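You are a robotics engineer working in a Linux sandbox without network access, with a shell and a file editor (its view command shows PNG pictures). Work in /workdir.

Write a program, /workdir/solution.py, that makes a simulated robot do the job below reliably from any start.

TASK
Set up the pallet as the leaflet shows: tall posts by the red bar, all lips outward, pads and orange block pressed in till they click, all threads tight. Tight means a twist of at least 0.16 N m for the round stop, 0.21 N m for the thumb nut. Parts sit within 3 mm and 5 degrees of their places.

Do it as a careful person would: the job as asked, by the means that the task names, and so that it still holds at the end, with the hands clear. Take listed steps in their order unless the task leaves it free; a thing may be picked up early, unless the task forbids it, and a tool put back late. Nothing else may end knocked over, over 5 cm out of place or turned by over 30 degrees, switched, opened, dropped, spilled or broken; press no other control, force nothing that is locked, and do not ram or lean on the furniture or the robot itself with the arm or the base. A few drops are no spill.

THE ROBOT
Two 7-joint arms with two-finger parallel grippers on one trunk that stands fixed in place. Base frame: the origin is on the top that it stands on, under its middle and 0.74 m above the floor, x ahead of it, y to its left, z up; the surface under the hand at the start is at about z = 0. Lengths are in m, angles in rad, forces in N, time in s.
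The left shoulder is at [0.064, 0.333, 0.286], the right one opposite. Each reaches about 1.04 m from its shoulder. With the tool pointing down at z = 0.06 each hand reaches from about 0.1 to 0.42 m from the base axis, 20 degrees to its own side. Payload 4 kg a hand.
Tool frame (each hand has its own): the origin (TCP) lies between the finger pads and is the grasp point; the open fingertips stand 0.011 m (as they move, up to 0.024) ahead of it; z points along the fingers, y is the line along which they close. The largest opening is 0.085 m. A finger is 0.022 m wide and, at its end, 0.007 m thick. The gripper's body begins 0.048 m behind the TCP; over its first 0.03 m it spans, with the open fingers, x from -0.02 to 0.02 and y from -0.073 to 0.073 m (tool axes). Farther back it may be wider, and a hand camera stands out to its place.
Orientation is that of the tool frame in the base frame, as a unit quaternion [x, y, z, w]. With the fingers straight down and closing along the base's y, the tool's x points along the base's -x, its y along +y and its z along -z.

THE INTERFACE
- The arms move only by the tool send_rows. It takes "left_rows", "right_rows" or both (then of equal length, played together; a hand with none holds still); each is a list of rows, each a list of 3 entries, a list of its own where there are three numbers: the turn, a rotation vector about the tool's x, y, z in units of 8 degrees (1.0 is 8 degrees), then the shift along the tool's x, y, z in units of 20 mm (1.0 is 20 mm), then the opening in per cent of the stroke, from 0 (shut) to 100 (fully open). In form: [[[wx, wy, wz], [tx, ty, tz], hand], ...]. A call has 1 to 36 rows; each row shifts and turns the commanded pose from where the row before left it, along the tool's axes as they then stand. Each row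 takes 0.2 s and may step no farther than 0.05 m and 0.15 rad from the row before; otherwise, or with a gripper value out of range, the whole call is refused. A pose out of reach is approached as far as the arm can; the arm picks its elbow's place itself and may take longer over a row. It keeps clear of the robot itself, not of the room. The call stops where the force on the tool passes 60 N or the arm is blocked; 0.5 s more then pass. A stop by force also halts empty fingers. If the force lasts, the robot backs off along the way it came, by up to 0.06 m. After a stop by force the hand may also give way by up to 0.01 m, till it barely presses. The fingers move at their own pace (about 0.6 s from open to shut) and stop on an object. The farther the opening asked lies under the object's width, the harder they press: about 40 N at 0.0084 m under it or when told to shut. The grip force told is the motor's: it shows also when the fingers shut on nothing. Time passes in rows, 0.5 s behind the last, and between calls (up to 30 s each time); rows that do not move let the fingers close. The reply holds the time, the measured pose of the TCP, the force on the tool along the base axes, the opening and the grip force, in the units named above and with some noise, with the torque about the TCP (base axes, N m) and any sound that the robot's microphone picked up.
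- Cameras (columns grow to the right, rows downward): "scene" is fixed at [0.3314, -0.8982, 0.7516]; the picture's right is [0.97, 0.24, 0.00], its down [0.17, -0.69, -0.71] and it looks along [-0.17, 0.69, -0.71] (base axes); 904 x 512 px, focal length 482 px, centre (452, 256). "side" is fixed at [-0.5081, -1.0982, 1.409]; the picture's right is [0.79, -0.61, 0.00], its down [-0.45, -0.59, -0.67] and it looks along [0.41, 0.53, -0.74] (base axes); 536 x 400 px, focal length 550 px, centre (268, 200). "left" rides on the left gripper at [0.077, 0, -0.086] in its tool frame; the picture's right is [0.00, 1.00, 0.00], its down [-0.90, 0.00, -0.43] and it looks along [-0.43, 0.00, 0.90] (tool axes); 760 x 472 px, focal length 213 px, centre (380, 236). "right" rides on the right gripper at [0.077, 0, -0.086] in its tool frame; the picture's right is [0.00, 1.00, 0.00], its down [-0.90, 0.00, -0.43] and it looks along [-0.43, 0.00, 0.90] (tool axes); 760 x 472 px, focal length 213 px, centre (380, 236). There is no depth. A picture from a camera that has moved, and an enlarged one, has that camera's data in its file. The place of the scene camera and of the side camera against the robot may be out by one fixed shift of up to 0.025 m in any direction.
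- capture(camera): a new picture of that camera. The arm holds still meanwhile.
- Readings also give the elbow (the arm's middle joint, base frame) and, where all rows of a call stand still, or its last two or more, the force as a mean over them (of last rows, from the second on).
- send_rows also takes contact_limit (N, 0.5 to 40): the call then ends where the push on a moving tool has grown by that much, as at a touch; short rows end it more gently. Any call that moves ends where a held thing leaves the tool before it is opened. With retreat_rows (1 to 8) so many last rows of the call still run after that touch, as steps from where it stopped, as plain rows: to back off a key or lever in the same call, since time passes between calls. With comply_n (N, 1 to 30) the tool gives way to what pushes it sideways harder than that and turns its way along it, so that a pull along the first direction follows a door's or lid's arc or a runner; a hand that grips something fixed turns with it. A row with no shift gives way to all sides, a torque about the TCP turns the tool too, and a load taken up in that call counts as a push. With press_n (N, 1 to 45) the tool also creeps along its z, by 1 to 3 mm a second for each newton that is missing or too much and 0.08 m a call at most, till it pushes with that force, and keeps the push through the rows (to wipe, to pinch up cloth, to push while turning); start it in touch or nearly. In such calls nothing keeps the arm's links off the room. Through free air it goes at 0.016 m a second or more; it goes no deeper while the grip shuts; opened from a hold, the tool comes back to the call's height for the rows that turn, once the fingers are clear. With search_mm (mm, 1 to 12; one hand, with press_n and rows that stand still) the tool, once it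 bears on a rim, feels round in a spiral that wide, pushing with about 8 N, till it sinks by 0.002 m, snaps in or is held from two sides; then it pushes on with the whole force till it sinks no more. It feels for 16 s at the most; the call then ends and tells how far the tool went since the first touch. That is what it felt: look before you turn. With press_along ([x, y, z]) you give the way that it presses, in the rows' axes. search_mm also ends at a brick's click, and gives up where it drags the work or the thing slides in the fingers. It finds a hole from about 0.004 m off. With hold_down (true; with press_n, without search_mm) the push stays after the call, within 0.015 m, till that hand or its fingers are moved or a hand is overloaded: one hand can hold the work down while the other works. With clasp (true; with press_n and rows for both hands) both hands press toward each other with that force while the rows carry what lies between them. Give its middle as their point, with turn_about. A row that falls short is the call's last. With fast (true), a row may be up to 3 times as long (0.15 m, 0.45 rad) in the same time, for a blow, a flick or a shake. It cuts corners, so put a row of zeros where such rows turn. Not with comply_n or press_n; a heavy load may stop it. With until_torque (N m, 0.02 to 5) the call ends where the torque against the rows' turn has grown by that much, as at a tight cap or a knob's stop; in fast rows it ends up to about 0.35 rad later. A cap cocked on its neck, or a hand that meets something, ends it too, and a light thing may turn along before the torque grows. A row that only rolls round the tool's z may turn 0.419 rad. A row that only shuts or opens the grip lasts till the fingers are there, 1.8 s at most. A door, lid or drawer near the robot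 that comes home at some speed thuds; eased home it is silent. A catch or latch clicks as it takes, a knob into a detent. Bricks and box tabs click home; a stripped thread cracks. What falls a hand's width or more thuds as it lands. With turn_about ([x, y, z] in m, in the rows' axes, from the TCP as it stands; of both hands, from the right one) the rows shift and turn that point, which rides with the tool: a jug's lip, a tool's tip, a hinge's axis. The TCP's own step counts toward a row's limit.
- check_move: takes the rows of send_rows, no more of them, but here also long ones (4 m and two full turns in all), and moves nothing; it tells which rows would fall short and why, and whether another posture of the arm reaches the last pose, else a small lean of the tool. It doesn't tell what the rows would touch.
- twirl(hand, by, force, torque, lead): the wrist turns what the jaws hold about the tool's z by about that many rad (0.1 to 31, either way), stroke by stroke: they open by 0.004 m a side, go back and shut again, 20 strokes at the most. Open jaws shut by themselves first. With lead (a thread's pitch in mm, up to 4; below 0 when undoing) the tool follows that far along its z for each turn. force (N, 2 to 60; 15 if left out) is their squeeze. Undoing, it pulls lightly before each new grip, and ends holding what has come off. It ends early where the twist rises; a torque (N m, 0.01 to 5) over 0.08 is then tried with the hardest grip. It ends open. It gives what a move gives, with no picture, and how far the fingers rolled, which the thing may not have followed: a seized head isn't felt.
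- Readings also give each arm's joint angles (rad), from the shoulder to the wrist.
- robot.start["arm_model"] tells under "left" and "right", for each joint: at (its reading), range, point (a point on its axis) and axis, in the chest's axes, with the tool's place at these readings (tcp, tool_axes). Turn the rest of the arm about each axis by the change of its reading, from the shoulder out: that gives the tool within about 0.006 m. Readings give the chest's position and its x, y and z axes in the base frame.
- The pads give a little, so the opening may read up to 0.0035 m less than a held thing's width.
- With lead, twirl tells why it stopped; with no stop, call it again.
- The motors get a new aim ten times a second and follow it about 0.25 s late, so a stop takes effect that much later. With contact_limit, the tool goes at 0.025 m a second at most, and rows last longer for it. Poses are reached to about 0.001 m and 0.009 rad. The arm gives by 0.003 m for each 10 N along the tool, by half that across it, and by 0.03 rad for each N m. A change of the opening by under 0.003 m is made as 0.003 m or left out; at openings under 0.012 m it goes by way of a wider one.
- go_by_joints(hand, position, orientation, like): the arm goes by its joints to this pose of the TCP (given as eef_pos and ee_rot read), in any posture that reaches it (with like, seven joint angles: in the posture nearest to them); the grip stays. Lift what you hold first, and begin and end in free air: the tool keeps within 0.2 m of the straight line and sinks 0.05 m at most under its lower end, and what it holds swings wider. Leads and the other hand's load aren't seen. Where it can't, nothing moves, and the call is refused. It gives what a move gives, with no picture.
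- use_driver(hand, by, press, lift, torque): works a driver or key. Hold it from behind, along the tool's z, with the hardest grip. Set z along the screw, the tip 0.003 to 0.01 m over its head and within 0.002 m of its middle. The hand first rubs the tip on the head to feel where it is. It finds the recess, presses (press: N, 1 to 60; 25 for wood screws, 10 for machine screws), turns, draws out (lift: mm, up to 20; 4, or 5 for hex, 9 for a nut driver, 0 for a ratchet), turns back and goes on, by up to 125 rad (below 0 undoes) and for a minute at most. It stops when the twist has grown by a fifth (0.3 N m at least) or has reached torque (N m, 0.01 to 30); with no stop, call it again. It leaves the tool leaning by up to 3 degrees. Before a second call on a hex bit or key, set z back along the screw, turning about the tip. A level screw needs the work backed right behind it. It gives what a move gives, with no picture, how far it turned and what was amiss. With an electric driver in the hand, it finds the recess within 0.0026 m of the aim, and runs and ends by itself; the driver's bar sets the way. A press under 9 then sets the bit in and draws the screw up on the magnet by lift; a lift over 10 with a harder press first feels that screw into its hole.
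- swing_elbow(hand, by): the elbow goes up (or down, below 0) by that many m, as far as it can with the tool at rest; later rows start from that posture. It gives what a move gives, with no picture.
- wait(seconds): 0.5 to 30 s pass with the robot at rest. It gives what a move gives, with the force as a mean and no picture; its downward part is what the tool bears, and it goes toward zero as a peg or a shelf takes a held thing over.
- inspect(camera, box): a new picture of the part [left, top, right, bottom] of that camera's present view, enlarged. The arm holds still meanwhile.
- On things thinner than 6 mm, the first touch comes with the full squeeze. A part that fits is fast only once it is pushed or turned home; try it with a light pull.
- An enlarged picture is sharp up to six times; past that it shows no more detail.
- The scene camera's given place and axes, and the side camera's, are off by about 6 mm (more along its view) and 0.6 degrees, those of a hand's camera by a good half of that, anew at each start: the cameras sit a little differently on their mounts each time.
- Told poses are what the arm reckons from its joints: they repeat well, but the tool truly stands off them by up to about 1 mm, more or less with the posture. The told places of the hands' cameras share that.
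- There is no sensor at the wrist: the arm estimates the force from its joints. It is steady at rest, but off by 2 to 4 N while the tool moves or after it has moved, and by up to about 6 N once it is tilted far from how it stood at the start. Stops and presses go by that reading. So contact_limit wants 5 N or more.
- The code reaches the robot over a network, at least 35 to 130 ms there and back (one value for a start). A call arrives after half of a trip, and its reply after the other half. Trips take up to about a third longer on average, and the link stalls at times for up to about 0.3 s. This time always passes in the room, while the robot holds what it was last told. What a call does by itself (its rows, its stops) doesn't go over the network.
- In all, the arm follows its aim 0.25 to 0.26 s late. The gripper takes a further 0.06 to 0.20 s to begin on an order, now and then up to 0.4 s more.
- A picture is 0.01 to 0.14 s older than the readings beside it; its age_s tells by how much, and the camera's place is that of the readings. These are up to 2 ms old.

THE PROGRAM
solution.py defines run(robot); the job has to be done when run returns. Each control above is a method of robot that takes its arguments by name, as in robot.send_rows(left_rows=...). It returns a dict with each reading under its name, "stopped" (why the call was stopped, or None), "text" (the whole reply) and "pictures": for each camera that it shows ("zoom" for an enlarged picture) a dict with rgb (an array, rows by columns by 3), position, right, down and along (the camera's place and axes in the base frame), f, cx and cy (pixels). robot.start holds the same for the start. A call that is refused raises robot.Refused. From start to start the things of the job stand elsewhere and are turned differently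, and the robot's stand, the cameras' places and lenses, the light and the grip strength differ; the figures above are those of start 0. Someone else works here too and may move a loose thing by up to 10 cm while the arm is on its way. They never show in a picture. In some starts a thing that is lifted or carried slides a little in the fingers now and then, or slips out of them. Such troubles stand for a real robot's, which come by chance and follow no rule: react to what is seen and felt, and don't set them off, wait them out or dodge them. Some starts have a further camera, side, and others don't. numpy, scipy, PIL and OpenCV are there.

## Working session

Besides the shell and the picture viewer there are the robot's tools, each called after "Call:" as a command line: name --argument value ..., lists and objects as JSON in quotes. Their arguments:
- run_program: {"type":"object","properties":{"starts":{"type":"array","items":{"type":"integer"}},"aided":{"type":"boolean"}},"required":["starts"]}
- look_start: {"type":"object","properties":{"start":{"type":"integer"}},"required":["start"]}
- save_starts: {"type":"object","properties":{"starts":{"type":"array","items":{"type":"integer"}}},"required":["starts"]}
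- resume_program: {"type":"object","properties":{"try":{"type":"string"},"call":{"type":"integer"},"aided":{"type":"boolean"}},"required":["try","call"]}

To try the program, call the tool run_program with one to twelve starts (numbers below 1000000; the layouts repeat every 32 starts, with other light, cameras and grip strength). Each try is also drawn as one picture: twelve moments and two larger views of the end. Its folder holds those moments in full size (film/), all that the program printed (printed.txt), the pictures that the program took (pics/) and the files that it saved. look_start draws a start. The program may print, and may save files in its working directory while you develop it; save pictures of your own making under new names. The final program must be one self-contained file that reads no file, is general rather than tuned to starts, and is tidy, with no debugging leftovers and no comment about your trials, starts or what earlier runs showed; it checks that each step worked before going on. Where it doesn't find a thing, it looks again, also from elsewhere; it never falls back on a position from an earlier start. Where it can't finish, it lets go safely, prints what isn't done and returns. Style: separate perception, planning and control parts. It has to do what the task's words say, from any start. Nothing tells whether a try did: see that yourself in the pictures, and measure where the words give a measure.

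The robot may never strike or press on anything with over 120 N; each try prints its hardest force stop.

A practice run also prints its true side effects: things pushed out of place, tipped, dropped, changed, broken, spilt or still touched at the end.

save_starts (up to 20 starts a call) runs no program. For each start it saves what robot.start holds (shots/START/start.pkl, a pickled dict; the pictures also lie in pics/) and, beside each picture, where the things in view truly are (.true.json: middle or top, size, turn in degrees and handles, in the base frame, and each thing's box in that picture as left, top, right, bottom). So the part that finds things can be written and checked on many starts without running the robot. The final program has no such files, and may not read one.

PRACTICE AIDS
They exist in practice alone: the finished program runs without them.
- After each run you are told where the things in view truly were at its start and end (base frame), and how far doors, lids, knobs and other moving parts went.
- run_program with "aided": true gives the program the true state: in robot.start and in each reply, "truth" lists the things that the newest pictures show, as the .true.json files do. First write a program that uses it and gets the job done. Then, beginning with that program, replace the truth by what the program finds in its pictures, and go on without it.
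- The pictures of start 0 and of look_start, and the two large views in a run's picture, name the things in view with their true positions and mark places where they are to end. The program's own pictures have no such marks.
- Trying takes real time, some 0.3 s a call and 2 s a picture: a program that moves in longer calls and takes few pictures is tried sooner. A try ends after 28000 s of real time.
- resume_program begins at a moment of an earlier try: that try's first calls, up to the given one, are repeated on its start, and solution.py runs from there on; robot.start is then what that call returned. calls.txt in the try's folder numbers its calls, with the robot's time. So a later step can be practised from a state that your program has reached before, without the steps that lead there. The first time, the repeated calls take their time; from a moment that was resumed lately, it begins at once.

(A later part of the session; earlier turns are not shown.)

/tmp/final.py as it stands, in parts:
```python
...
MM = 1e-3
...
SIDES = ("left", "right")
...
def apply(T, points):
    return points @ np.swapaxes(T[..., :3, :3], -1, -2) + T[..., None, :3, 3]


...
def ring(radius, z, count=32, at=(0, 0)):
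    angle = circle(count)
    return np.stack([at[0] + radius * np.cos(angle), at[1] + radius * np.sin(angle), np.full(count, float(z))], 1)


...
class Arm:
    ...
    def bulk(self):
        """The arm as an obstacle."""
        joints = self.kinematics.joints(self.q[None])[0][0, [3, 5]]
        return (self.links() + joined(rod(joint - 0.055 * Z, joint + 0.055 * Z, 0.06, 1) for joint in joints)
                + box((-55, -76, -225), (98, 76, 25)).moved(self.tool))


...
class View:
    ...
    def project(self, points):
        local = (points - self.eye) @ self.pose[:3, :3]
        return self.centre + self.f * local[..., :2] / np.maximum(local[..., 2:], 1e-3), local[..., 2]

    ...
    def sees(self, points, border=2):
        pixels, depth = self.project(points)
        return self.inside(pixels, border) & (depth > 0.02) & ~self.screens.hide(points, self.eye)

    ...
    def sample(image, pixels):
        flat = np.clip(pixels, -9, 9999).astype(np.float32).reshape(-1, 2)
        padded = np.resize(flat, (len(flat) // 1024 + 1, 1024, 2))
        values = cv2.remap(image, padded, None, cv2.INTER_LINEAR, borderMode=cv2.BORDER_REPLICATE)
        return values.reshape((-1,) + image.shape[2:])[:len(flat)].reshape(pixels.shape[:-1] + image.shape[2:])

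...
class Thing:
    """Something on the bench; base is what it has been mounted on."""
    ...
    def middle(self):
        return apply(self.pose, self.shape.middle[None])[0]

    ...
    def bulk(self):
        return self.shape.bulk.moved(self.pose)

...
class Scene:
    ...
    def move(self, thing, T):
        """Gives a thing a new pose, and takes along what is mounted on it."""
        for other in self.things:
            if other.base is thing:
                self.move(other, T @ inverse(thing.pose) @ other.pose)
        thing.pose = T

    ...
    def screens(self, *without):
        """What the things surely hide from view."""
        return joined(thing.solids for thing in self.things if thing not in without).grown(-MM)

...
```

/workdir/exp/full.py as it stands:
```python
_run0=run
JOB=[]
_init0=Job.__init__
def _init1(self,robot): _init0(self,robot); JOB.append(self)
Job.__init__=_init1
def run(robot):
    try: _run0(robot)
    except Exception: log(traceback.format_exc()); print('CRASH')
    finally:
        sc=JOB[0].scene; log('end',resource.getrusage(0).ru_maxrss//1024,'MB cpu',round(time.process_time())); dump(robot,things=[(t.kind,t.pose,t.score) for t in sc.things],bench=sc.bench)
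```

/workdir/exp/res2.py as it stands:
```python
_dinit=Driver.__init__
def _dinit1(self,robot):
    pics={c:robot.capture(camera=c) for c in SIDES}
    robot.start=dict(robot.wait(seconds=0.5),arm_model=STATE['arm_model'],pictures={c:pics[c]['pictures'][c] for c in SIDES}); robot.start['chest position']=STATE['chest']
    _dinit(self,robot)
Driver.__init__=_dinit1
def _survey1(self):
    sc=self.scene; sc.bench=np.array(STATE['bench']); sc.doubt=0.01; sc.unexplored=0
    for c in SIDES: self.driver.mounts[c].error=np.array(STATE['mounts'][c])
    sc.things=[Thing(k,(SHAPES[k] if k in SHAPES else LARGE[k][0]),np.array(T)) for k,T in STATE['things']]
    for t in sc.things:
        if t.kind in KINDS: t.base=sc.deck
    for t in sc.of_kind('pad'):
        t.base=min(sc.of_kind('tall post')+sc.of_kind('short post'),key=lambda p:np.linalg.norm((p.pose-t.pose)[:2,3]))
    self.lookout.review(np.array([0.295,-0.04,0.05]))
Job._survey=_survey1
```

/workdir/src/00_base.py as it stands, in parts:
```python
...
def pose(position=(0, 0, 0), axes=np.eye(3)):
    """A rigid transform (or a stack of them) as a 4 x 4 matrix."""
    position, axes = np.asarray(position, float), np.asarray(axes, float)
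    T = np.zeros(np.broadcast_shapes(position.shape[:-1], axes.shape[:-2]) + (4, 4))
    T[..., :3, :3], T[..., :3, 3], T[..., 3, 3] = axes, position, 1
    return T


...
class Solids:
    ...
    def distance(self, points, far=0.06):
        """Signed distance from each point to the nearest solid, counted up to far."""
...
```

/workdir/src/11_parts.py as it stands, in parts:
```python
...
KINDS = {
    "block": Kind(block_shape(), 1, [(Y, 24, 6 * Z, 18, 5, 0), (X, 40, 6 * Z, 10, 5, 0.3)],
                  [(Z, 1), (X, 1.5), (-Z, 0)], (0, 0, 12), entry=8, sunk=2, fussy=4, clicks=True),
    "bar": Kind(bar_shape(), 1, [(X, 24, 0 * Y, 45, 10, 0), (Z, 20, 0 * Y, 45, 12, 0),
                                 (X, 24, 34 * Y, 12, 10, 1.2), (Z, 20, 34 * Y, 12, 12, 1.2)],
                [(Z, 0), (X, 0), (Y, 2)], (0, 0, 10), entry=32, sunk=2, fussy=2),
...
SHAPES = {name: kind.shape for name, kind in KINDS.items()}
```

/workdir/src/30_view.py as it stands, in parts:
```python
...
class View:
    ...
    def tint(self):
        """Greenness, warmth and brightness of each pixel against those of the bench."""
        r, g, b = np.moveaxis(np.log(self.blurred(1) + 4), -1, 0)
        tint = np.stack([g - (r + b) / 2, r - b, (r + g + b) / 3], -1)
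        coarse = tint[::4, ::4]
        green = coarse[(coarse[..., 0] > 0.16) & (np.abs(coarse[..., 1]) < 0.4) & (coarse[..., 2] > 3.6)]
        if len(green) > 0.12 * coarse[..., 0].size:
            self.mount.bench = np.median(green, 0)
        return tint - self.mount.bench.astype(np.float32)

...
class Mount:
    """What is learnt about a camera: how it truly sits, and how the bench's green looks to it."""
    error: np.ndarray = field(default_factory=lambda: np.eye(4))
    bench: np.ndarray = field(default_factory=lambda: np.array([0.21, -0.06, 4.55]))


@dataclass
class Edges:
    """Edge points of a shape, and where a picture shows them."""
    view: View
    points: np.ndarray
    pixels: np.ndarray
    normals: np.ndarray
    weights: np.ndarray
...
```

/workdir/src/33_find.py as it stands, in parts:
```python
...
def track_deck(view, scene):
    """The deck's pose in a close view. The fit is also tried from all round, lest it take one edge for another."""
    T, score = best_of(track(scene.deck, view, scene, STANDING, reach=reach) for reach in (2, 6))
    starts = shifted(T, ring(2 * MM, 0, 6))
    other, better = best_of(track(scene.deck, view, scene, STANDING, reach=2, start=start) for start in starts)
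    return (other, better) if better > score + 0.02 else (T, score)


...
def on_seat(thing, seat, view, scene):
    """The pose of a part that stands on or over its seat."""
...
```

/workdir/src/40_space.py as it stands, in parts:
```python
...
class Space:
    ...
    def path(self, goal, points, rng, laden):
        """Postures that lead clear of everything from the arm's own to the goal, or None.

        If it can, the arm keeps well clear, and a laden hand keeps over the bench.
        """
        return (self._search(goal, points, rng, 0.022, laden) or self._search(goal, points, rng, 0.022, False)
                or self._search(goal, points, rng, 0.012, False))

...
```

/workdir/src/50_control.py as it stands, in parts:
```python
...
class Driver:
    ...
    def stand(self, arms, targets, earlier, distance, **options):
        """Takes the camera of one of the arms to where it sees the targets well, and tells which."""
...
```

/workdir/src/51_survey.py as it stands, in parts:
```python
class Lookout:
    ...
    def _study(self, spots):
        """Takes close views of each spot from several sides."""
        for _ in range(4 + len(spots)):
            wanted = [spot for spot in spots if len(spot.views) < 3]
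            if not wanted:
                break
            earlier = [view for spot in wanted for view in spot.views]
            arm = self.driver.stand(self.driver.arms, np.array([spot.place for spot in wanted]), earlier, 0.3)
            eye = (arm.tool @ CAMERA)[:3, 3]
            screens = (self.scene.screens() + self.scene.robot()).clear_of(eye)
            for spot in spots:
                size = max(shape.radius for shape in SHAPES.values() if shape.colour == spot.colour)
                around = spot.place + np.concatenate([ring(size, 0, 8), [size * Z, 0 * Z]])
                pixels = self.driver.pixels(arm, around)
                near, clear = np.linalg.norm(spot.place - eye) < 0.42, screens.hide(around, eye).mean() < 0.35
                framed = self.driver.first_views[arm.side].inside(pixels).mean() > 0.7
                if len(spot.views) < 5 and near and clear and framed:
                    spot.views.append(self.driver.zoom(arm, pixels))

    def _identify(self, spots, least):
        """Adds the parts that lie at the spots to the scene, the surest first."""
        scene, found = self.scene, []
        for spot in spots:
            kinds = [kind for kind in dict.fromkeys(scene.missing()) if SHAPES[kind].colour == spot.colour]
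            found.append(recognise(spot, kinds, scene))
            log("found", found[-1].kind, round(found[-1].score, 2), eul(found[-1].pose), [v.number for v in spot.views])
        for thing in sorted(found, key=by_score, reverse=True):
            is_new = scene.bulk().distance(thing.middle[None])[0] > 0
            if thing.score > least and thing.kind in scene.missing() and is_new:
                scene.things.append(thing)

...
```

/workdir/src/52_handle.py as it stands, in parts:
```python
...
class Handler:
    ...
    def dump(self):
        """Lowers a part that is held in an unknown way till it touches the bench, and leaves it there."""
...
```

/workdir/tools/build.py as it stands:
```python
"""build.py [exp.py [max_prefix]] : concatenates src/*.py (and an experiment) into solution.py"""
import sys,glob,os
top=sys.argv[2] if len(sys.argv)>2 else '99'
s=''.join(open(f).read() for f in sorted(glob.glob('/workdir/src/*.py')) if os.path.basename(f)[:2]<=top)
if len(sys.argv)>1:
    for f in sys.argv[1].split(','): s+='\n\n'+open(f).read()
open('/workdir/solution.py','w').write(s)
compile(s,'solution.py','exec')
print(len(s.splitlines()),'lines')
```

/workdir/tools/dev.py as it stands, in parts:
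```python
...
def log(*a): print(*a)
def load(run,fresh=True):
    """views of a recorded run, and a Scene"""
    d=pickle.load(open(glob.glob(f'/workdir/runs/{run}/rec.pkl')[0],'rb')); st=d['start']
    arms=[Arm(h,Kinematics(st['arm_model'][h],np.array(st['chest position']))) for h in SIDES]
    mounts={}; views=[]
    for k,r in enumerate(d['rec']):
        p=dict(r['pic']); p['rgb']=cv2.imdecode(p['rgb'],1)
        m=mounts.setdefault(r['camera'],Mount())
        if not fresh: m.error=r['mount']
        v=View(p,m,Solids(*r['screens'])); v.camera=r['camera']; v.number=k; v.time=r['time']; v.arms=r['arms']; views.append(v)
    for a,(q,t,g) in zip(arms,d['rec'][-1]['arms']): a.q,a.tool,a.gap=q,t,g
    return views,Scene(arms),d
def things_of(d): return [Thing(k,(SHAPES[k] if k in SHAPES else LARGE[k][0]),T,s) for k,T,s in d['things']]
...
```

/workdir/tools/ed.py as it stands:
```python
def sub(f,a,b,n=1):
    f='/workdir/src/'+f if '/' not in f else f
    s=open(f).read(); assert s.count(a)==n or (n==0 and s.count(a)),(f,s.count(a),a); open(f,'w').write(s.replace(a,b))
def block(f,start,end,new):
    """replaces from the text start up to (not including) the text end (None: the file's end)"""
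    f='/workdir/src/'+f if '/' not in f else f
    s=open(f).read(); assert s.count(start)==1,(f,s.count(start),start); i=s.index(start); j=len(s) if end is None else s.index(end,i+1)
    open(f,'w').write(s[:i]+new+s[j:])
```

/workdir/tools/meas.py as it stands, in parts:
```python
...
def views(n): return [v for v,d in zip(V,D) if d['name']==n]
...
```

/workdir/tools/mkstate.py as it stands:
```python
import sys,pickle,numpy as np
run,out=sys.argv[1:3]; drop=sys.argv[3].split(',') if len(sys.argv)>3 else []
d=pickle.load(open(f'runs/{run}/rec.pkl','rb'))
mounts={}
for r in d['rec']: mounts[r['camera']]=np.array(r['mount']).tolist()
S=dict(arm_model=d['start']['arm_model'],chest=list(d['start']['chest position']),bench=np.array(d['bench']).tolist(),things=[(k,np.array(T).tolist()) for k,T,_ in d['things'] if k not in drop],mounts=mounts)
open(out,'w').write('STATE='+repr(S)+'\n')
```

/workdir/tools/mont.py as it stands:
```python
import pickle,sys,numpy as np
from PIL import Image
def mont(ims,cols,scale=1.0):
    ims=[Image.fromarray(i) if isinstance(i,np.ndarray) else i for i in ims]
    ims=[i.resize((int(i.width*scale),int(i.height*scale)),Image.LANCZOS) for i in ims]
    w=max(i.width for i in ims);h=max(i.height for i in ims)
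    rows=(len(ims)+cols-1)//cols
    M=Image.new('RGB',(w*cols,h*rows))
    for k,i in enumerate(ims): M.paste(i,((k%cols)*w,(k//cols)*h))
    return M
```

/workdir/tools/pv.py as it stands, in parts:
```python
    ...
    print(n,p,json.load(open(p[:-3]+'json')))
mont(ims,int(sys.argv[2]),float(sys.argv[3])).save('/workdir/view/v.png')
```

```bash
cd /workdir && grep -E "TROUBLE|found nut|shove|plan |dumped|gone" runs/047_start90/log.txt | awk -F's/' '$1>950' | awk '{k=$2" "$3; if ($2=="found" && $4<0.5) next; if ($2=="found" && $4>0.8 && seen++>2) next; print}' | cut -c1-170 | head -50; for s in 94 99; do n=$(grep -n "TROUBLE block" runs/047_start$s/log.txt | head -1 | cut -d: -f1); sed -n "$((n-14)),$((n+45))p" runs/047_start$s/log.txt | grep -v -E " from | hop |there" | cut -c1-170; echo; done
```

```text
962s/618 TROUBLE nut the nut is not on its seat
993s/630 found nut 0.88 [323.7 -57.2  46.3][-0.   0.  90.2] [120, 121, 122]
1027s/648 found nut 0.89 [323.7 -57.4  45.7][-0.   0.  90.1] [128, 130, 132]
1069s/680 found nut 0.9 [323.7 -57.4  45.9][ 0. -0. 90.] [142, 145, 147, 149]
1140s/726 found nut 0.79 [323.7 -57.3  45.9][  0.    0.  -90.2] [159, 162, 163, 165, 167]
1491s/1056 TROUBLE nut not found: nut
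1761s/1275 found nut 0.59 [ 9.4 22.3 39.6][129.9  13.1 167.3] [357, 365, 372]
1761s/1288 shove None
1761s/1288 TROUBLE nut the nut could not be gripped where it lay
1938s/1390 found nut 0.78 [325.1 -58.1  46.2][  0.    0.  -90.2] [423, 427, 431, 434]
2212s/1545 TROUBLE nut no place to look from
2504s/1730 found nut 0.6 [332.3 133.7   9.9][-90.    0.  177.1] [598, 604, 608]
2658s/1840 TROUBLE nut not found: nut
2953s/2037 found nut 0.76 [325.1 -58.2  46.4][  0.    0.  -90.1] [751, 756, 761, 767]
3053s/2093 TROUBLE nut no place to look from
3252s/2188 found nut 0.79 [325.2 -58.3  46. ][-0.   0.  90.2] [837, 841, 842, 845]
3576s/2361 found nut 0.7 [323.4 -57.1  45.8][-0.  0. 90.] [908, 914, 921, 925, 933]
3607s/2389 TROUBLE nut not found: nut
3905s/2569 TROUBLE nut no place to look from
4201s/2748 TROUBLE nut no place to look from
4534s/2943 found nut 0.59 [15.7 19.5 47. ][129.4   6.2 106.2] [1237, 1244, 1245]
4534s/2955 shove None
4534s/2955 TROUBLE nut the nut could not be gripped where it lay
4746s/3056 TROUBLE nut no place to look from
4828s/3093 found nut 0.55 [12.2 24.3 47.9][-135.5    0.   -25.4] [1310, 1313, 1314]
5058s/3236 found nut 0.79 [325.1 -58.1  46.1][ 0.   0.  89.9] [1389, 1394, 1399, 1403, 1407]
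5176s/3327 TROUBLE nut not found: nut
5562s/3573 TROUBLE nut not found: nut
291s/278 confirm block 0.92 86 [-2.9  0.2  0.3 -3.7  6.6  7.9]
294s/279 descent None [-0.2  0.6 -0.1 -4.1  5.1  1.4] [ 0.6  1.3 -0.9]
297s/280 gripped block 0.0 [ 0.88  0.36 -1.07] 35.6
301s/281 TROUBLE block the block was not gripped as planned
330s/292 spots [('orange', [174, -513, 18])]
341s/299    flips block [0.96, 0.72, 0.72, 0.96]
341s/299 found block 0.95 [ 174.7 -512.5    8. ][  0.    0.  130.2] [89, 90, 91]
341s/299 plan right Station cost 2.2 grasp [ 2.4  0.  30.4][180.  15.   0.] 0.8 pick 0.5
347s/302 confirm block 0.91 93 [ 1.2 -0.3  0.3  4.1 -9.7  0.5]
350s/304 descent None [ 0.1  0.4  0.1  0.1 -5.1  2.9] [0.  0.  2.2]
353s/305 gripped block 24.0 [ 0.08 -0.33  2.18] 44.1
357s/307 in hand 0.88 94 [ 0.3  1.2 -0.   4.1  6.6 -1.6] 24.0

221s/265 found pad 0.92 [ 173.7 -681.4    7. ][ -0.   -0.  -91.4] [43, 67, 73, 83]
221s/266    flips pad [0.88, 0.6, 0.6, 0.88]
221s/266 found pad 0.87 [ 203.1 -559.    10.8][180.   -0.  -81.2] [44, 58, 68, 74, 84]
221s/266 ===== block
221s/268 plan right Station cost 0.6 grasp [ 0.   0.  28.2][180.   0. 180.] 0.2 pick 0.0
258s/280 confirm block 0.94 88 [-1.1 -0.2 -0.1 -0.3  7.9  4.1]
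261s/282 descent None [ 0.5  0.3 -0.5 -0.7  2.3 -3.1] [0.1 0.8 0.2]
264s/283 gripped block 0.0 [ 0.73  0.86 -0.26] 25.2
268s/284 TROUBLE block the block was not gripped as planned
288s/293 spots [('orange', [424, -695, 19])]
309s/303    flips block [0.93, 0.65, 0.65, 0.93]
309s/303 found block 0.92 [ 425.  -697.1    8. ][-0.   0.  27.1] [91, 92, 93]
309s/303 plan right Station cost 0.6 grasp [ 0.   0.  28.2][180.   0. 180.] 0.2 pick 0.0
319s/308 confirm block 0.94 95 [-0.   0.8 -0.1 -0.2 13.  -1.9]
323s/309 descent None [-0.1 -0.5 -0.8  5.2 -1.4  2.8] [1.6 0.4 1.4]
326s/310 gripped block 23.9 [ 0.43  0.81 -0.62] 30.7
329s/312 in hand 0.89 96 [ 0.9  0.6  0.2  0.2 20.9  2.5] 23.9
```

```bash
cd /workdir && export PYTHONPATH=$PYTHONPATH:tools OMP_NUM_THREADS=1 && cat src/41_stance.py && cat > /tmp/b2.py <<'EOF'
from dev import *
import re
rows=[]
for run in sorted(glob.glob('/workdir/runs/04[07]_*')):
    run=os.path.basename(run); views,scene,d=load(run,False)
    last={}
    for v in views[:220]:
        if v.camera not in SIDES: continue
        r,g,b=np.moveaxis(np.log(cv2.GaussianBlur(v.rgb,(0,0),1)[::4,::4].astype(np.float32)+4),-1,0)
        c=np.stack([g-(r+b)/2,r-b,(r+g+b)/3],-1)
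        m=(c[...,0]>0.16)&(np.abs(c[...,1])<0.4)&(c[...,2]>3.6)
        if m.mean()>0.02:
            med=np.median(c[m],0); p=np.percentile(c[m][:,2],[75,90])
            if v.camera in last: rows.append((m.mean(),*(med-last[v.camera]),*(p-last[v.camera][2]),med[2]))
            if m.mean()>0.4: last[v.camera]=med
rows=np.array(rows)
for lo,hi in ((0.02,0.12),(0.12,0.17),(0.17,0.22),(0.22,0.3),(0.3,0.4),(0.4,0.6),(0.6,1.1)):
    s=rows[(rows[:,0]>=lo)&(rows[:,0]<hi)]
    print(lo,hi,len(s),'dlight',np.percentile(s[:,3],[0,2,10,50,90,100]).round(2),'dwarm',np.percentile(s[:,2],[0,2,50,98,100]).round(2),'abs',np.percentile(s[:,6],[0,2,50,100]).round(2))
EOF
python3 /tmp/b2.py
```

```text
def stances(scene, arm, targets, earlier, distance, rng, variety=0.0):
    """Postures, with their worth, from which the hand's camera adds most to what earlier views show of the targets."""
    def sharpness(eye):
        return np.minimum(1.15 * distance / np.linalg.norm(targets - eye, axis=1), 1) ** 2

    screens = scene.screens()
    known = [(view, view.sees(targets) * ~screens.hide(targets, view.eye) * sharpness(view.eye)) for view in earlier]
    need = np.prod([1 - 0.7 * seen for _, seen in known] + [np.ones(len(targets))], 0) + 1e-6
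    count = 1500
    aims = targets[rng.choice(len(targets), count, p=need / need.sum())]
    lean = rng.uniform(0, 0.9, (count, 1)) * unit(rng.normal(size=(count, 3)) * (1, 1, 0))
    axes = rot(lean) @ rot(rng.uniform(-np.pi, np.pi, (count, 1)) * Z) @ DOWN
    tools = pose(aims - axes @ (CAMERA[:3, 3] + distance * unit((-0.25, 0, 1))), axes)
    space = scene.space(arm, parked=True)
    tools = tools[(np.abs(apply(inverse(scene.bench), tools[:, :3, 3])[:, :2]) < BENCH + 0.03).all(1)]
    tools = tools[space.hand_room(tools, hand_skin(85, 0.02)) > 0.025]
    postures, costs = space.postures(tools, swivels=SWIVELS[:3])
    costs += 0.25 * np.abs(postures - arm.q).max(1)
    screens += scene.trunk + joined(other.parked().links() for other in scene.arms if other is not arm)
    own_hand, rated = hand(arm.gap)[:-3], []
    for k in np.flatnonzero(costs < 2.2)[:200]:
        camera = tools[k] @ CAMERA
        eye, local = camera[:3, 3], apply(inverse(camera), targets)
        gain = (np.abs(local[:, :2]) < local[:, 2:] * (1.6, 1.0)).all(1) * sharpness(eye)
        gain *= ~(screens + own_hand.moved(tools[k]) + replace(arm, q=postures[k]).links()[:2]).hide(targets, eye)
        for view, seen in known:
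            apart = np.linalg.norm(unit(targets - eye) - unit(targets - view.eye), axis=1)
            gain *= 1 - seen * (0.5 + 0.4 * ramp(apart, 0.7, 0))
            gain *= 1 - variety * ramp(angle_between(camera, view.pose), 2, 0)
        rated.append((gain.sum() * np.exp(-0.3 * costs[k]), k))
    return [(worth, postures[k]) for worth, k in sorted(rated, reverse=True)[:5] if worth > 0]
0.02 0.12 310 dlight [-1.15 -0.74 -0.47 -0.05  0.22  0.63] dwarm [-0.02 -0.02  0.01  0.04  0.05] abs [3.8  3.95 4.54 5.28]
0.12 0.17 230 dlight [-0.92 -0.79 -0.43 -0.03  0.23  0.53] dwarm [-0.03 -0.02  0.01  0.05  0.06] abs [3.93 3.97 4.55 5.12]
0.17 0.22 339 dlight [-0.84 -0.64 -0.35 -0.04  0.23  0.49] dwarm [-0.04 -0.02  0.    0.04  0.05] abs [3.84 4.05 4.58 5.1 ]
0.22 0.3 580 dlight [-0.79 -0.61 -0.35 -0.06  0.19  0.55] dwarm [-0.03 -0.02  0.    0.04  0.05] abs [3.99 4.13 4.55 5.15]
0.3 0.4 690 dlight [-0.57 -0.44 -0.29 -0.02  0.22  0.47] dwarm [-0.04 -0.02  0.    0.03  0.04] abs [4.05 4.19 4.55 5.13]
0.4 0.6 979 dlight [-0.46 -0.36 -0.19  0.01  0.21  0.55] dwarm [-0.04 -0.03  0.    0.03  0.05] abs [4.15 4.24 4.57 5.19]
0.6 1.1 647 dlight [-0.49 -0.36 -0.21 -0.01  0.16  0.43] dwarm [-0.04 -0.03 -0.    0.03  0.03] abs [4.14 4.22 4.57 5.1 ]
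```

```bash
cd /workdir && export PYTHONPATH=$PYTHONPATH:tools OMP_NUM_THREADS=1 && cat > /tmp/b3.py <<'EOF'
from dev import *
import re
out=[]
for run in sorted(glob.glob('/workdir/runs/0[34][0-9]_*')):
    if not os.path.exists(run+'/rec.pkl') or not os.path.exists(run+'/log.txt') or int(os.path.basename(run)[:3]) not in (37,40,47): continue
    L=open(run+'/log.txt').read()
    ns=[int(x) for x in re.findall(r'on seat nut \S+ (\d+)',L)]
    ss=[int(x) for x in re.findall(r'on seat (?:stop|tall post|short post) \S+ (\d+)',L)]
    if not ns: continue
    run=os.path.basename(run); views,scene,d=load(run,False); th=things_of(d)
    nuts=[t for t in th if t.kind=='nut']
    seq=[]
    for v in views[:min(max(ns+ss)+25,260)]:
        if v.camera not in SIDES: continue
        im=np.log(cv2.GaussianBlur(v.rgb,(0,0),1).astype(np.float32)+4)
        r,g,b=np.moveaxis(im[::4,::4],-1,0)
        c=np.stack([g-(r+b)/2,r-b,(r+g+b)/3],-1)
        m=(c[...,0]>0.16)&(np.abs(c[...,1])<0.4)&(c[...,2]>3.6)
        med=np.median(c[m],0)[2] if m.any() else np.nan
        nl=[]
        if v.number>=ns[0]:
            for t in nuts:
                p=apply(t.pose,ring(8*MM,17*MM,12))
                if v.sees(p).all() and np.linalg.norm(t.middle-v.eye)<0.35:
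                    x=np.median(v.sample(im,v.project(p)[0]),0)
                    if abs(x[0]-x[2])<0.35 and x.mean()<4.5: nl.append(x.mean())
        seq.append((v.camera,m.mean(),med,nl,v.number))
    out.append((run,seq))
pickle.dump(out,open('/tmp/b3.pkl','wb'))
EOF
python3 /tmp/b3.py; cat > /tmp/b4.py <<'EOF'
import pickle,numpy as np
out=pickle.load(open('/tmp/b3.pkl','rb'))
def ramp(x,a,b): return np.clip((x-a)/(b-a),0,1)
def ev(f):
    R=[];D=[]
    for run,seq in out:
        st={}
        for cam,sh,med,nl,n in seq:
            s=st.setdefault(cam,{'l':4.55,'c':4.55,'w':0.3}); 
            if sh>0.12: s['c']=med
            ref=f(s,sh,med if sh>0 else s['l'])
            R+=[x-ref for x in nl]; D.append(ref-s['c'])
    R=np.array(R); return len(R),np.percentile(R,[50,90,99,100]).round(2),(R>-0.45).mean().round(3),(R>-0.33).mean().round(3),'vs now',np.percentile(D,[0,1,50,99,100]).round(2)
print('now',ev(lambda s,sh,med:s['c']))
def blend(s,sh,med):
    ref=s['l']+(med-s['l'])*ramp(sh,0.1,0.45)
    if sh>0.4: s['l']=med
    return ref
print('blend',ev(blend))
for k in (0.3,0.6):
  def avg(s,sh,med):
    s['l']+=k*sh*(med-s['l']); return s['l']
  print('avg',k,ev(avg))
  for m in (0.1,0.2):
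    def mx(s,sh,med):
        s['l']+=k*sh*(med-s['l']); return max(s['c'],s['l']-m)
    print('max',k,m,ev(mx))
def mean(s,sh,med):
    s['w']+=sh; s['l']+=sh/s['w']*(med-s['l']); return s['l']
print('mean',ev(mean))
for m in (0.,0.1,0.2):
    def mx(s,sh,med):
        s['w']+=sh; s['l']+=sh/s['w']*(med-s['l']); return max(s['c'],s['l']-m)
    print('maxmean',m,ev(mx))
EOF
python3 /tmp/b4.py
```

```text
now (735, array([-0.8 , -0.39, -0.05,  0.23]), np.float64(0.132), np.float64(0.065), 'vs now', array([0., 0., 0., 0., 0.]))
blend (735, array([-0.88, -0.46, -0.07,  0.2 ]), np.float64(0.097), np.float64(0.06), 'vs now', array([-0.46, -0.27,  0.  ,  0.38,  0.84]))
avg 0.3 (735, array([-0.9 , -0.5 , -0.06,  0.17]), np.float64(0.086), np.float64(0.044), 'vs now', array([-0.46, -0.31, -0.  ,  0.37,  0.7 ]))
max 0.3 0.1 (735, array([-0.83, -0.46, -0.09,  0.23]), np.float64(0.095), np.float64(0.057), 'vs now', array([0.  , 0.  , 0.  , 0.27, 0.6 ]))
max 0.3 0.2 (735, array([-0.8 , -0.44, -0.08,  0.23]), np.float64(0.105), np.float64(0.059), 'vs now', array([0.  , 0.  , 0.  , 0.17, 0.5 ]))
avg 0.6 (735, array([-0.88, -0.48, -0.05,  0.18]), np.float64(0.086), np.float64(0.049), 'vs now', array([-0.41, -0.28, -0.  ,  0.34,  0.7 ]))
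max 0.6 0.1 (735, array([-0.83, -0.45, -0.09,  0.23]), np.float64(0.101), np.float64(0.057), 'vs now', array([0.  , 0.  , 0.  , 0.24, 0.6 ]))
max 0.6 0.2 (735, array([-0.8 , -0.43, -0.06,  0.23]), np.float64(0.11), np.float64(0.059), 'vs now', array([0.  , 0.  , 0.  , 0.14, 0.5 ]))
mean (735, array([-0.94, -0.53, -0.11,  0.08]), np.float64(0.071), np.float64(0.034), 'vs now', array([-0.46, -0.31,  0.02,  0.4 ,  0.69]))
maxmean 0.0 (735, array([-0.94, -0.54, -0.14,  0.08]), np.float64(0.065), np.float64(0.031), 'vs now', array([0.  , 0.  , 0.02, 0.4 , 0.69]))
maxmean 0.1 (735, array([-0.86, -0.48, -0.13,  0.18]), np.float64(0.09), np.float64(0.046), 'vs now', array([0.  , 0.  , 0.  , 0.3 , 0.59]))
maxmean 0.2 (735, array([-0.81, -0.44, -0.09,  0.23]), np.float64(0.102), np.float64(0.059), 'vs now', array([0.  , 0.  , 0.  , 0.2 , 0.49]))
```

```bash
cd /workdir && export PYTHONPATH=$PYTHONPATH:tools OMP_NUM_THREADS=1 && cat > /tmp/b5.py <<'EOF'
from dev import *
out=pickle.load(open('/tmp/b3.pkl','rb')); rows=[]
for run,seq in out:
    st={}
    for cam,sh,med,nl,n in seq:
        s=st.setdefault(cam,{'l':4.55,'c':4.55,'w':0.3})
        if sh>0.12: s['c']=med
        if sh>0: s['w']+=sh; s['l']+=sh/s['w']*(med-s['l'])
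        if nl: rows.append((max(nl)-max(s['c'],s['l']),max(nl)-s['c'],max(nl),run,n))
rows.sort(reverse=True); ims=[]; cnt={}
for a,b,c,run,n in rows:
    cnt[run]=cnt.get(run,0)+1
    if cnt[run]>2: continue
    d=pickle.load(open(f'/workdir/runs/{run}/rec.pkl','rb')); im=cv2.resize(cv2.imdecode(d['rec'][n]['pic']['rgb'],1),(380,236),interpolation=cv2.INTER_AREA)
    cv2.putText(im,f"{run[4:]} {n} {a:.2f} {b:.2f} {c:.2f}",(3,14),0,0.45,(255,255,0),1,cv2.LINE_AA); ims.append(im)
    if len(ims)==12: break
cv2.imwrite('/workdir/view/v.png',np.vstack([np.hstack(ims[k:k+4]) for k in range(0,12,4)])[...,::-1])
EOF
python3 /tmp/b5.py
```

```text
(no output)
```

View /workdir/view/v.png

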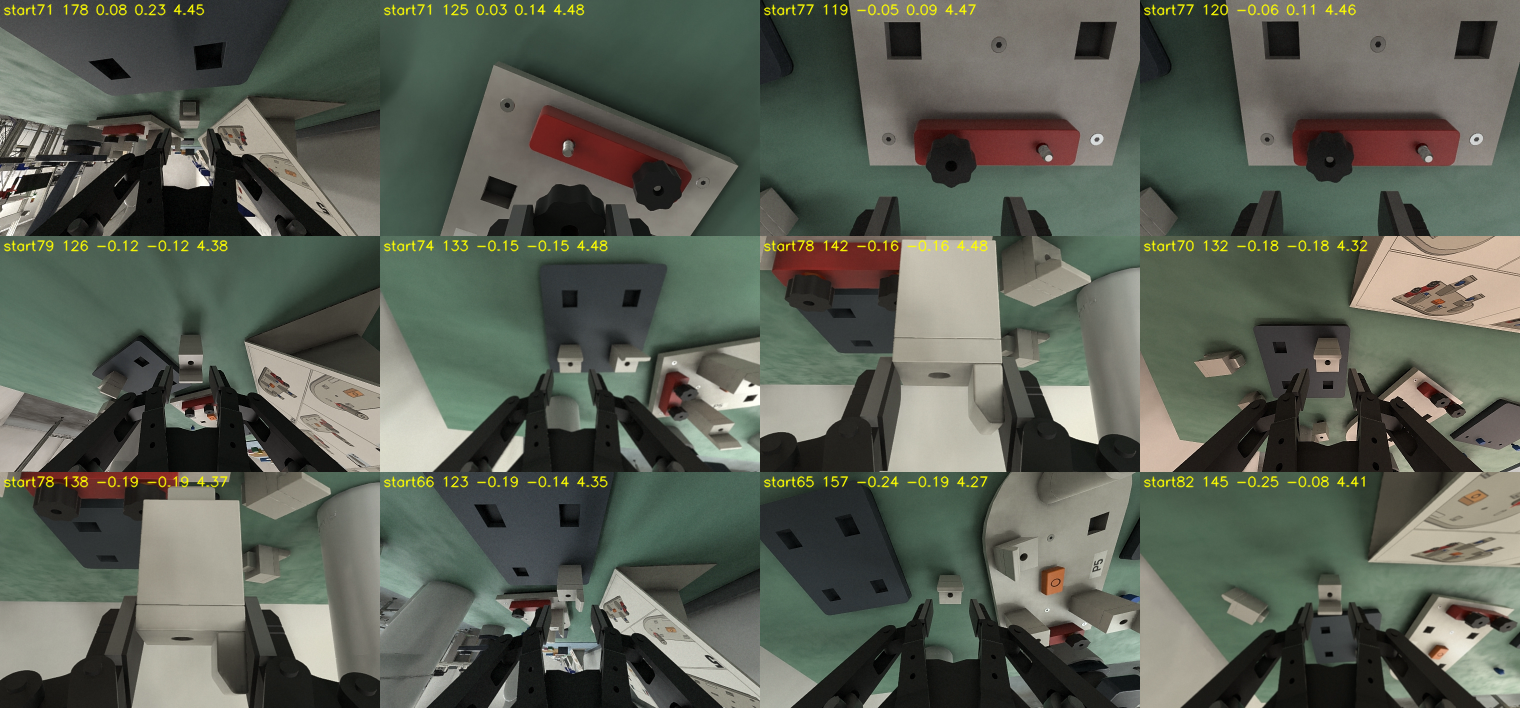

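```bash
cd /workdir && export PYTHONPATH=$PYTHONPATH:tools OMP_NUM_THREADS=1 && cat > /tmp/e2.py <<'EOF'
from ed import *
sub('30_view.py','''        if len(green) > 0.12 * coarse[..., 0].size:
            self.mount.bench = np.median(green, 0)
''','''        if len(green) > 0.12 * coarse[..., 0].size:
            self.mount.see_bench(np.median(green, 0), len(green))
''')
sub('30_view.py','''    bench: np.ndarray = field(default_factory=lambda: np.array([0.21, -0.06, 4.55]))
''','''    bench: np.ndarray = field(default_factory=lambda: np.array([0.21, -0.06, 4.55]))
    usual_light: float = 0.0
    pixels_seen: int = 0

    def see_bench(self, tint, pixels):
        """Takes a patch of the bench as the standard, but not the darkness of one that lies in shadow."""
        self.pixels_seen += pixels
        self.usual_light += pixels / self.pixels_seen * (tint[2] - self.usual_light)
        self.bench = np.append(tint[:2], max(tint[2], self.usual_light - 0.1))
''')
sub('51_survey.py','''is_new = scene.bulk().distance(thing.middle[None])[0] > 0''','''is_new = scene.screens().distance(thing.middle[None])[0] > MM''')
sub('51_survey.py','''            arm = self.driver.stand(self.driver.arms, np.array([spot.place for spot in wanted]), earlier, 0.3)
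''','''            try:
                arm = self.driver.stand(self.driver.arms, np.array([spot.place for spot in wanted]), earlier, 0.3)
            except Trouble:
                break
''')
EOF
python3 /tmp/e2.py; grep -n "class Solids" -A75 src/00_base.py | grep -n -A16 "def distance"; grep -n "class Shape" -A32 src/10_shapes.py; cat > /tmp/b6.py <<'EOF'
from dev import *
for run,ns in (('047_start90',(115,116,117)),('047_start99',(123,124))):
    views,scene,d=load(run,False); th=things_of(d); scene.bench=d['bench']
    scene.things=[t for t in th if t.kind in ('deck','bar','block')]
    for t in scene.things[1:]: t.base=scene.deck
    seats=[pose(np.array((-128,y,20))*MM) for y in (28,-28)]
    for v in views[:max(ns)+1]:
        v.tint()
        if v.number in ns:
            T,s=track_deck(v,scene); scene.move(scene.deck,T)
            r=[]
            for seat in seats:
                n=Thing('nut',SHAPES['nut'],T@seat); r.append(round(on_seat(n,T@seat,v,scene)[1],2))
            print(run,v.number,v.mount.bench,round(s,2),r, 'new?',scene.screens().distance(n.middle[None]))
# is_new for every part where it is mounted
views,scene,d=load('047_start99',False); scene.things=things_of(d)
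for t in scene.things:
    if t.kind in KINDS: print(t.kind,(scene.screens(t).distance(t.middle[None])*1e3).round(1),(scene.screens().distance(t.middle[None])*1e3).round(1))
EOF
python3 /tmp/b6.py
```

```text
30:118-    def distances(self, points):
31-119-        """Signed distance from each solid (rows) to each point (columns)."""
32-120-        x, y, z = np.abs(self._local(points))
33-121-        x[self.rounds] = np.hypot(x[self.rounds], y[self.rounds])
34-122-        y[self.rounds] = 0
35-123-        for values, half in zip((x, y, z), self.halves.T.astype(np.float32)):
36-124-            values -= half[:, None]
37-125-        inner = np.minimum(np.maximum(np.maximum(x, y), z), 0)
38-126-        return np.sqrt(np.maximum(x, 0) ** 2 + np.maximum(y, 0) ** 2 + np.maximum(z, 0) ** 2) + inner
39-127-
40:128-    def distance(self, points, far=0.06):
41-129-        """Signed distance from each point to the nearest solid, counted up to far."""
42-130-        flat = points.reshape(-1, 3)
43-131-        result, middles = np.full(len(flat), far), self.poses[:, :3, 3]
44-132-        for k in range(0, len(flat), 8000):
45-133-            chunk = flat[k:k + 8000]
46-134-            low, high = chunk.min(0) - far, chunk.max(0) + far
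47-135-            close = self[((middles + self.extents > low) & (middles - self.extents < high)).all(1)]
48-136-            if len(close):
49-137-                result[k:k + 8000] = np.minimum(close.distances(chunk).min(0), far)
50-138-        return result.reshape(points.shape[:-1])
51-139-
52-140-    @functools.cached_property
53-141-    def extents(self):
54-142-        return (np.abs(self.poses[:, :3, :3]) @ self.halves[..., None])[..., 0]
55-143-
56-144-    def near(self, centre, radius):
42:class Shape:
43-    """A thing's colour, its solids, and points along its edges."""
44-
45-    def __init__(self, colour, solids, edges, spacing=1.5, folds=1, flips=False, unseen=Solids()):
46-        """folds: how often it looks the same in a turn about z (0: always); flips: also upside down."""
47-        self.colour, self.solids, self.folds, self.flips = colour, solids, folds, flips
48-        self.bulk = solids + unseen
49-        edges = np.concatenate(edges)
50-        length = np.linalg.norm(edges[:, 3:6] - edges[:, :3], axis=1)
51-        counts = np.maximum(np.round(length / spacing), 1).astype(int)
52-        share = np.concatenate([(np.arange(n) + 0.5) / n for n in counts])[:, None]
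53-        self.corners = edges[ConvexHull(edges[:, :3]).vertices, :3] * MM
54-        self.stretch = np.repeat(length / counts / spacing, counts)
55-        edges = np.repeat(edges, counts, 0)
56-        self.points = (edges[:, :3] * (1 - share) + edges[:, 3:6] * share) * MM
57-        self.tangents = unit(edges[:, 3:6] - edges[:, :3])
58-        self.faces = edges[:, 6:12].reshape(-1, 2, 3)
59-        self.sorts = edges[:, 12].astype(int)
60-        self.outward = np.where(self.sorts[:, None] == RIM, np.cross(self.faces[:, 0], self.tangents),
61-                                unit(self.faces.sum(1)))
62-        self.middle = (self.corners.min(0) + self.corners.max(0)) / 2
63-        self.radius = np.linalg.norm(self.corners - self.middle, axis=1).max()
64-
65-    def twins(self, count=24):
66-        """The turns that leave the shape as it is."""
67-        count = self.folds or count
68-        turns = turn(Z, circle(count))
69-        return np.concatenate([turns, turns @ turn(X, np.pi)]) if self.flips else turns
70-
71-    def twin_near(self, T, other):
72-        """The same placing of the shape as T, with its axes as near as can be to those of the other."""
73-        twins = T @ self.twins(360)
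74-        return twins[angle_between(twins, other).argmin()]
047_start90 115 [0.2   0.052 4.657] 0.95 [np.float64(0.89), np.float64(0.9)] new? [0.01]
047_start90 116 [0.193 0.047 4.654] 0.89 [np.float64(0.92), np.float64(0.92)] new? [0.01]
047_start90 117 [0.193 0.049 4.651] 0.89 [np.float64(0.92), np.float64(0.86)] new? [0.009]
047_start99 123 [ 0.194 -0.049  4.982] 0.93 [np.float64(0.91), np.float64(0.9)] new? [0.01]
047_start99 124 [ 0.193 -0.062  4.686] 0.96 [np.float64(0.88), np.float64(0.91)] new? [0.009]
nut [9.5] [-3.5]
tall post [16.2] [-16.]
short post [5.2] [-10.]
tall post [16.2] [-16.]
pad [2.9] [-0.9]
pad [2.9] [-0.9]
pad [2.9] [-0.9]
short post [5.2] [-10.]
bar [11.] [-9.]
pad [2.9] [-0.9]
stop [31.] [-16.5]
block [3.] [-1.]
nut [9.5] [-3.5]
```

```bash
cd /workdir && export PYTHONPATH=$PYTHONPATH:tools OMP_NUM_THREADS=1 && python3 tools/mkstate.py 047_start90 exp/state90.py && python3 - <<'EOF'
exec(open('/workdir/exp/state90.py').read())
for k,T in STATE['things']: print(k,[round(r[3],3) for r in T[:3]])
EOF
sed -e "s/if t.kind in KINDS: t.base=sc.deck/if t.kind in KINDS and sc.deck.solids.distance((t.middle*(1,1,0)+0.02*Z)[None])[0]<0: t.base=sc.deck/" -e "s/^    for t in sc.of_kind('pad'):/    for t in [p for p in sc.of_kind('pad') if p.base]:/" -e "s/np.array(\[0.295,-0.04,0.05\])/sc.deck.middle/" exp/res2.py > exp/res3.py; grep -E " 96[012]\.[0-9] s" runs/047_start90/calls.txt; python3 tools/build.py exp/dbg.py,exp/state90.py,exp/res3.py,exp/full.py
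```

```text
leaflet [0.597, -0.24, -0.0]
deck [0.325, -0.188, 0.026]
pad board [0.318, -0.495, -0.0]
post holder [0.284, 0.084, -0.0]
bar [0.351, -0.063, 0.036]
nut [0.378, -0.068, 0.046]
tall post [0.334, 0.241, 0.012]
pad [0.248, -0.426, 0.013]
pad [0.138, -0.483, 0.007]
short post [0.171, -0.122, 0.012]
pad [0.053, -0.57, 0.007]
tall post [0.327, 0.037, 0.018]
block [0.327, -0.18, 0.026]
pad [0.065, -0.481, 0.007]
stop [0.444, -0.732, 0.017]
short post [0.133, 0.083, 0.012]
403 961.3 s send_rows
404 962.4 s wait
405 962.4 s inspect
2824 lines
```

Call:
resume_program --try "047_start90" --call 404

```text
start 90: the program ran to its end; ended at 7945 s after 4435 calls; force stops 0; side effects: none; picture: runs/048_start90/film.png
truly, at the start (base frame, m): pallet deck middle [0.326, -0.19, 0.03], turned -102.0 degrees; tall post middle [0.333, 0.241, 0.042], turned 145.0 degrees; tall post middle [0.326, 0.037, 0.048], turned -93.0 degrees; short post middle [0.133, 0.083, 0.031], turned -60.0 degrees; short post middle [0.171, -0.123, 0.031], turned 136.0 degrees; end bar middle [0.38, -0.413, 0.024], turned 71.0 degrees; rest pad middle [0.248, -0.425, 0.015], turned -84.0 degrees; rest pad middle [0.138, -0.483, 0.009], turned 43.0 degrees; rest pad middle [0.064, -0.481, 0.009], turned -8.0 degrees; rest pad middle [0.052, -0.57, 0.009], turned -123.0 degrees; data block middle [0.113, -0.642, 0.01], turned 90.0 degrees; round stop middle [0.471, -0.719, 0.018], turned -65.0 degrees; thumb nut middle [0.142, -0.217, 0.009], turned -8.0 degrees; thumb nut middle [0.18, -0.388, 0.009], turned -100.0 degrees; bushes bin middle [0.663, -0.66, 0.363], turned -90.0 degrees; pad board middle [0.317, -0.494, 0.007], turned -84.0 degrees
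truly, at the end (base frame, m): pallet deck middle [0.387, -0.081, 0.03], turned 145.0 degrees; tall post middle [0.411, -0.166, 0.056], turned 145.0 degrees; tall post middle [0.475, -0.074, 0.056], turned -35.0 degrees; short post middle [0.312, -0.097, 0.045], turned 145.0 degrees; short post middle [0.377, -0.005, 0.045], turned -35.0 degrees; end bar middle [0.492, -0.156, 0.036], turned -35.0 degrees; rest pad middle [0.248, -0.425, 0.015], turned -84.0 degrees; rest pad middle [0.138, -0.483, 0.009], turned 43.0 degrees; rest pad middle [0.064, -0.481, 0.009], turned -8.0 degrees; rest pad middle [0.413, -0.164, 0.08], turned -160.0 degrees; data block middle [0.393, -0.086, 0.028], turned 145.0 degrees; round stop middle [0.295, -0.017, 0.056], turned -142.0 degrees; thumb nut middle [0.476, -0.178, 0.054], turned -23.0 degrees; thumb nut middle [0.508, -0.132, 0.054], turned -114.0 degrees; dowels bin middle [0.663, 0.26, 0.363], turned -90.0 degrees
Trying again: the nut has dropped from the fingers.
Trying again: the nut has dropped from the fingers.
Trying again: the nut has dropped from the fingers.
Trying again: the left arm was stopped: stopped (left hand): the held thing left the tool; the commanded pose is now the measured one.
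Trying again: the nut has dropped from the fingers.
Trying again: the bar has dropped from the fingers.
Trying again: the bar had to be left on the bench.
Trying again: the nut has dropped from the fingers.
Trying again: the bar had to be left on the bench.
Trying again: not found: bar.
Trying again: the nut is not where it was.
Trying again: the deck is not where it was.
Trying again: the nut has dropped from the fingers.
Trying again: the nut has dropped from the fingers.
Trying again: the deck was not found.
Trying again: the bar had to be left on the bench.
Trying again: the bar had to be left on the bench.
Trying again: not found: bar.
Trying again: the nut has dropped from the fingers.
Trying again: the nut has dropped from the fingers.
Trying again: the nut has dropped from the fingers.
Trying again: the nut has dropped from the fingers.
Trying again: the nut has dropped from the fingers.
Trying again: the nut has dropped from the fingers.
Trying again: the nut has dropped from the fingers.
Trying again: the nut has dropped from the fingers.
Trying again: the nut has dropped from the fingers.
Trying again: the nut has dropped from the fingers.
Trying again: the deck is not where it was.
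Trying again: the nut has dropped from the fingers.
Trying again: the nut has dropped from the fingers.
Trying again: the nut has dropped from the fingers.
Trying again: the nut has dropped from the fingers.
Trying again: the nut has dropped from the fingers.
Trying again: not found: bar.
Trying again: the nut has dropped from the fingers.
Trying again: the nut is not where it was.
Trying again: the nut has dropped from the fingers.
Trying again: the left arm was stopped: stopped (left hand): the held thing left the tool; the commanded pose is now the measured one.
Trying again: the nut has dropped from the fingers.
Trying again: the short post is not where it was.
Not mounted: pad, pad, pad.
```

```bash
cd /workdir; cat exp/res3.py | tail -12; grep -v -E " from | hop " runs/048_start90/log.txt | head -60 | cut -c1-190
```

```text
    _dinit(self,robot)
Driver.__init__=_dinit1
def _survey1(self):
    sc=self.scene; sc.bench=np.array(STATE['bench']); sc.doubt=0.01; sc.unexplored=0
    for c in SIDES: self.driver.mounts[c].error=np.array(STATE['mounts'][c])
    sc.things=[Thing(k,(SHAPES[k] if k in SHAPES else LARGE[k][0]),np.array(T)) for k,T in STATE['things']]
    for t in sc.things:
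        if t.kind in KINDS and sc.deck.solids.distance((t.middle*(1,1,0)+0.02*Z)[None])[0]<0: t.base=sc.deck
    for t in [p for p in sc.of_kind('pad') if p.base]:
        t.base=min(sc.of_kind('tall post')+sc.of_kind('short post'),key=lambda p:np.linalg.norm((p.pose-t.pose)[:2,3]))
    self.lookout.review(sc.deck.middle)
Job._survey=_survey1
986s/292 there? leaflet 173 237
986s/292 there? leaflet 173 237
986s/292 there? deck 1513 1528
986s/292 there? deck 1513 1528
986s/292 there? pad board 346 381
986s/292 there? pad board 346 381
986s/292 there? post holder 343 363
986s/292 there? post holder 343 363
986s/292 there? bar 282 376
986s/292 there? nut 162 180
986s/292 there? block 232 255
986s/292 spots [('black', [325, -54, 57])]
999s/297    flips nut [0.91, 0.6, 0.6, 0.91]
999s/297 found nut 0.9 [323.6 -57.3  45.7][-0.  -0.  90.3] [7, 8, 9]
999s/297 ===== nut
999s/298 plan left Station cost 0.3 grasp [ 0.  0. 34.][180.    0.  112.5] 0.3 pick 0.0
1006s/300 confirm nut 0.82 11 [ 0.  -0.1  0.1  0.4 -0.8 -4.1]
1009s/301 descent None [ 0.6  0.6  1.  -5.  -1.2  5.1] [ 1.8 -0.2 -0.8]
1012s/302 gripped nut 27.6 [ 3.27 -1.02 -0.13] 33.1
1014s/303 stopped stopped in row 3 (left hand): the held thing left the tool; the commanded pose is now the measured one 0.0
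1031s/309 there? leaflet 111 170
1031s/309 there? leaflet 111 170
1031s/309 there? deck 598 1158
1031s/309 there? deck 598 1158
1031s/309 there? pad board 0 0
1031s/309 there? pad board 0 0
1031s/309 there? post holder 556 606
1031s/309 there? post holder 556 606
1031s/309 there? bar 156 516
1031s/309 there? nut 73 269
1031s/309 gone nut
1031s/309 there? block 147 375
1031s/309 spots [('black', [329, -21, 21]), ('black', [391, -38, 14])]
1046s/316    flips nut [0.27, 0.22, 0.22, 0.27]
1046s/317    flips nut [0.27, 0.22, 0.22, 0.27]
1046s/317 found nut 0.27 [333.3 -29.3  30.9][ -30.7    4.5 -175.6] [17, 19, 21]
1046s/318    flips nut [-0.03, 0.03, 0.03, -0.03]
1046s/319    flips nut [0.17, 0.14, 0.14, 0.17]
1046s/319 found nut 0.17 [385.3 -54.4  18.3][ 37.    1.1 160.1] [18, 20, 22]
1060s/326 spots [('black', [331, -21, 21]), ('black', [379, -56, 55]), ('black', [323, -48, 57])]
1073s/333    flips nut [0.19, 0.16, 0.16, 0.19]
1073s/334    flips nut [0.23, 0.22, 0.22, 0.23]
1073s/334 found nut 0.23 [332.2 -25.3  33.8][-57.    3.3  99.1] [28, 31, 34]
1073s/335    flips nut [0.91, 0.59, 0.59, 0.91]
1073s/335 found nut 0.9 [379.4 -54.4  46.2][ 0.  -0.  91.2] [29, 32, 35]
1073s/335    flips nut [0.89, 0.6, 0.6, 0.89]
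1073s/335 found nut 0.88 [324.6 -43.1  46.1][-0.  -0.  90.2] [30, 33, 36]
1073s/335 ===== nut
1073s/336 plan left Station cost 0.3 grasp [ 0.  0. 34.][180.    0.  112.5] 0.3 pick 0.0
1081s/338 confirm nut 0.88 38 [-0.1  0.2  0.   0.3 -0.3 -1.5]
1084s/339 descent None [-0.3 -0.3  0.4  1.4  5.7 -1. ] [2.2 0.4 1. ]
1087s/340 gripped nut 27.6 [ 1.73 -0.35 -0.66] 33.1
1090s/342   firm 0.55 0.4 slid 0.83 [ 0.9  3.1 -0.3]
1090s/342 in hand 0.83 39 [  -3.2    0.3    0.3    4.9 -248.3   -1.5] 27.6
1112s/349 there? leaflet 176 248
1112s/349 there? leaflet 176 248
1112s/349 there? deck 67 1147
1127s/354 there? deck 147 2029
1127s/355 large deck 0.87 [ 340.4 -158.2   26. ][  -0.     0.  -101.2]
1127s/355 there? pad board 246 285
```

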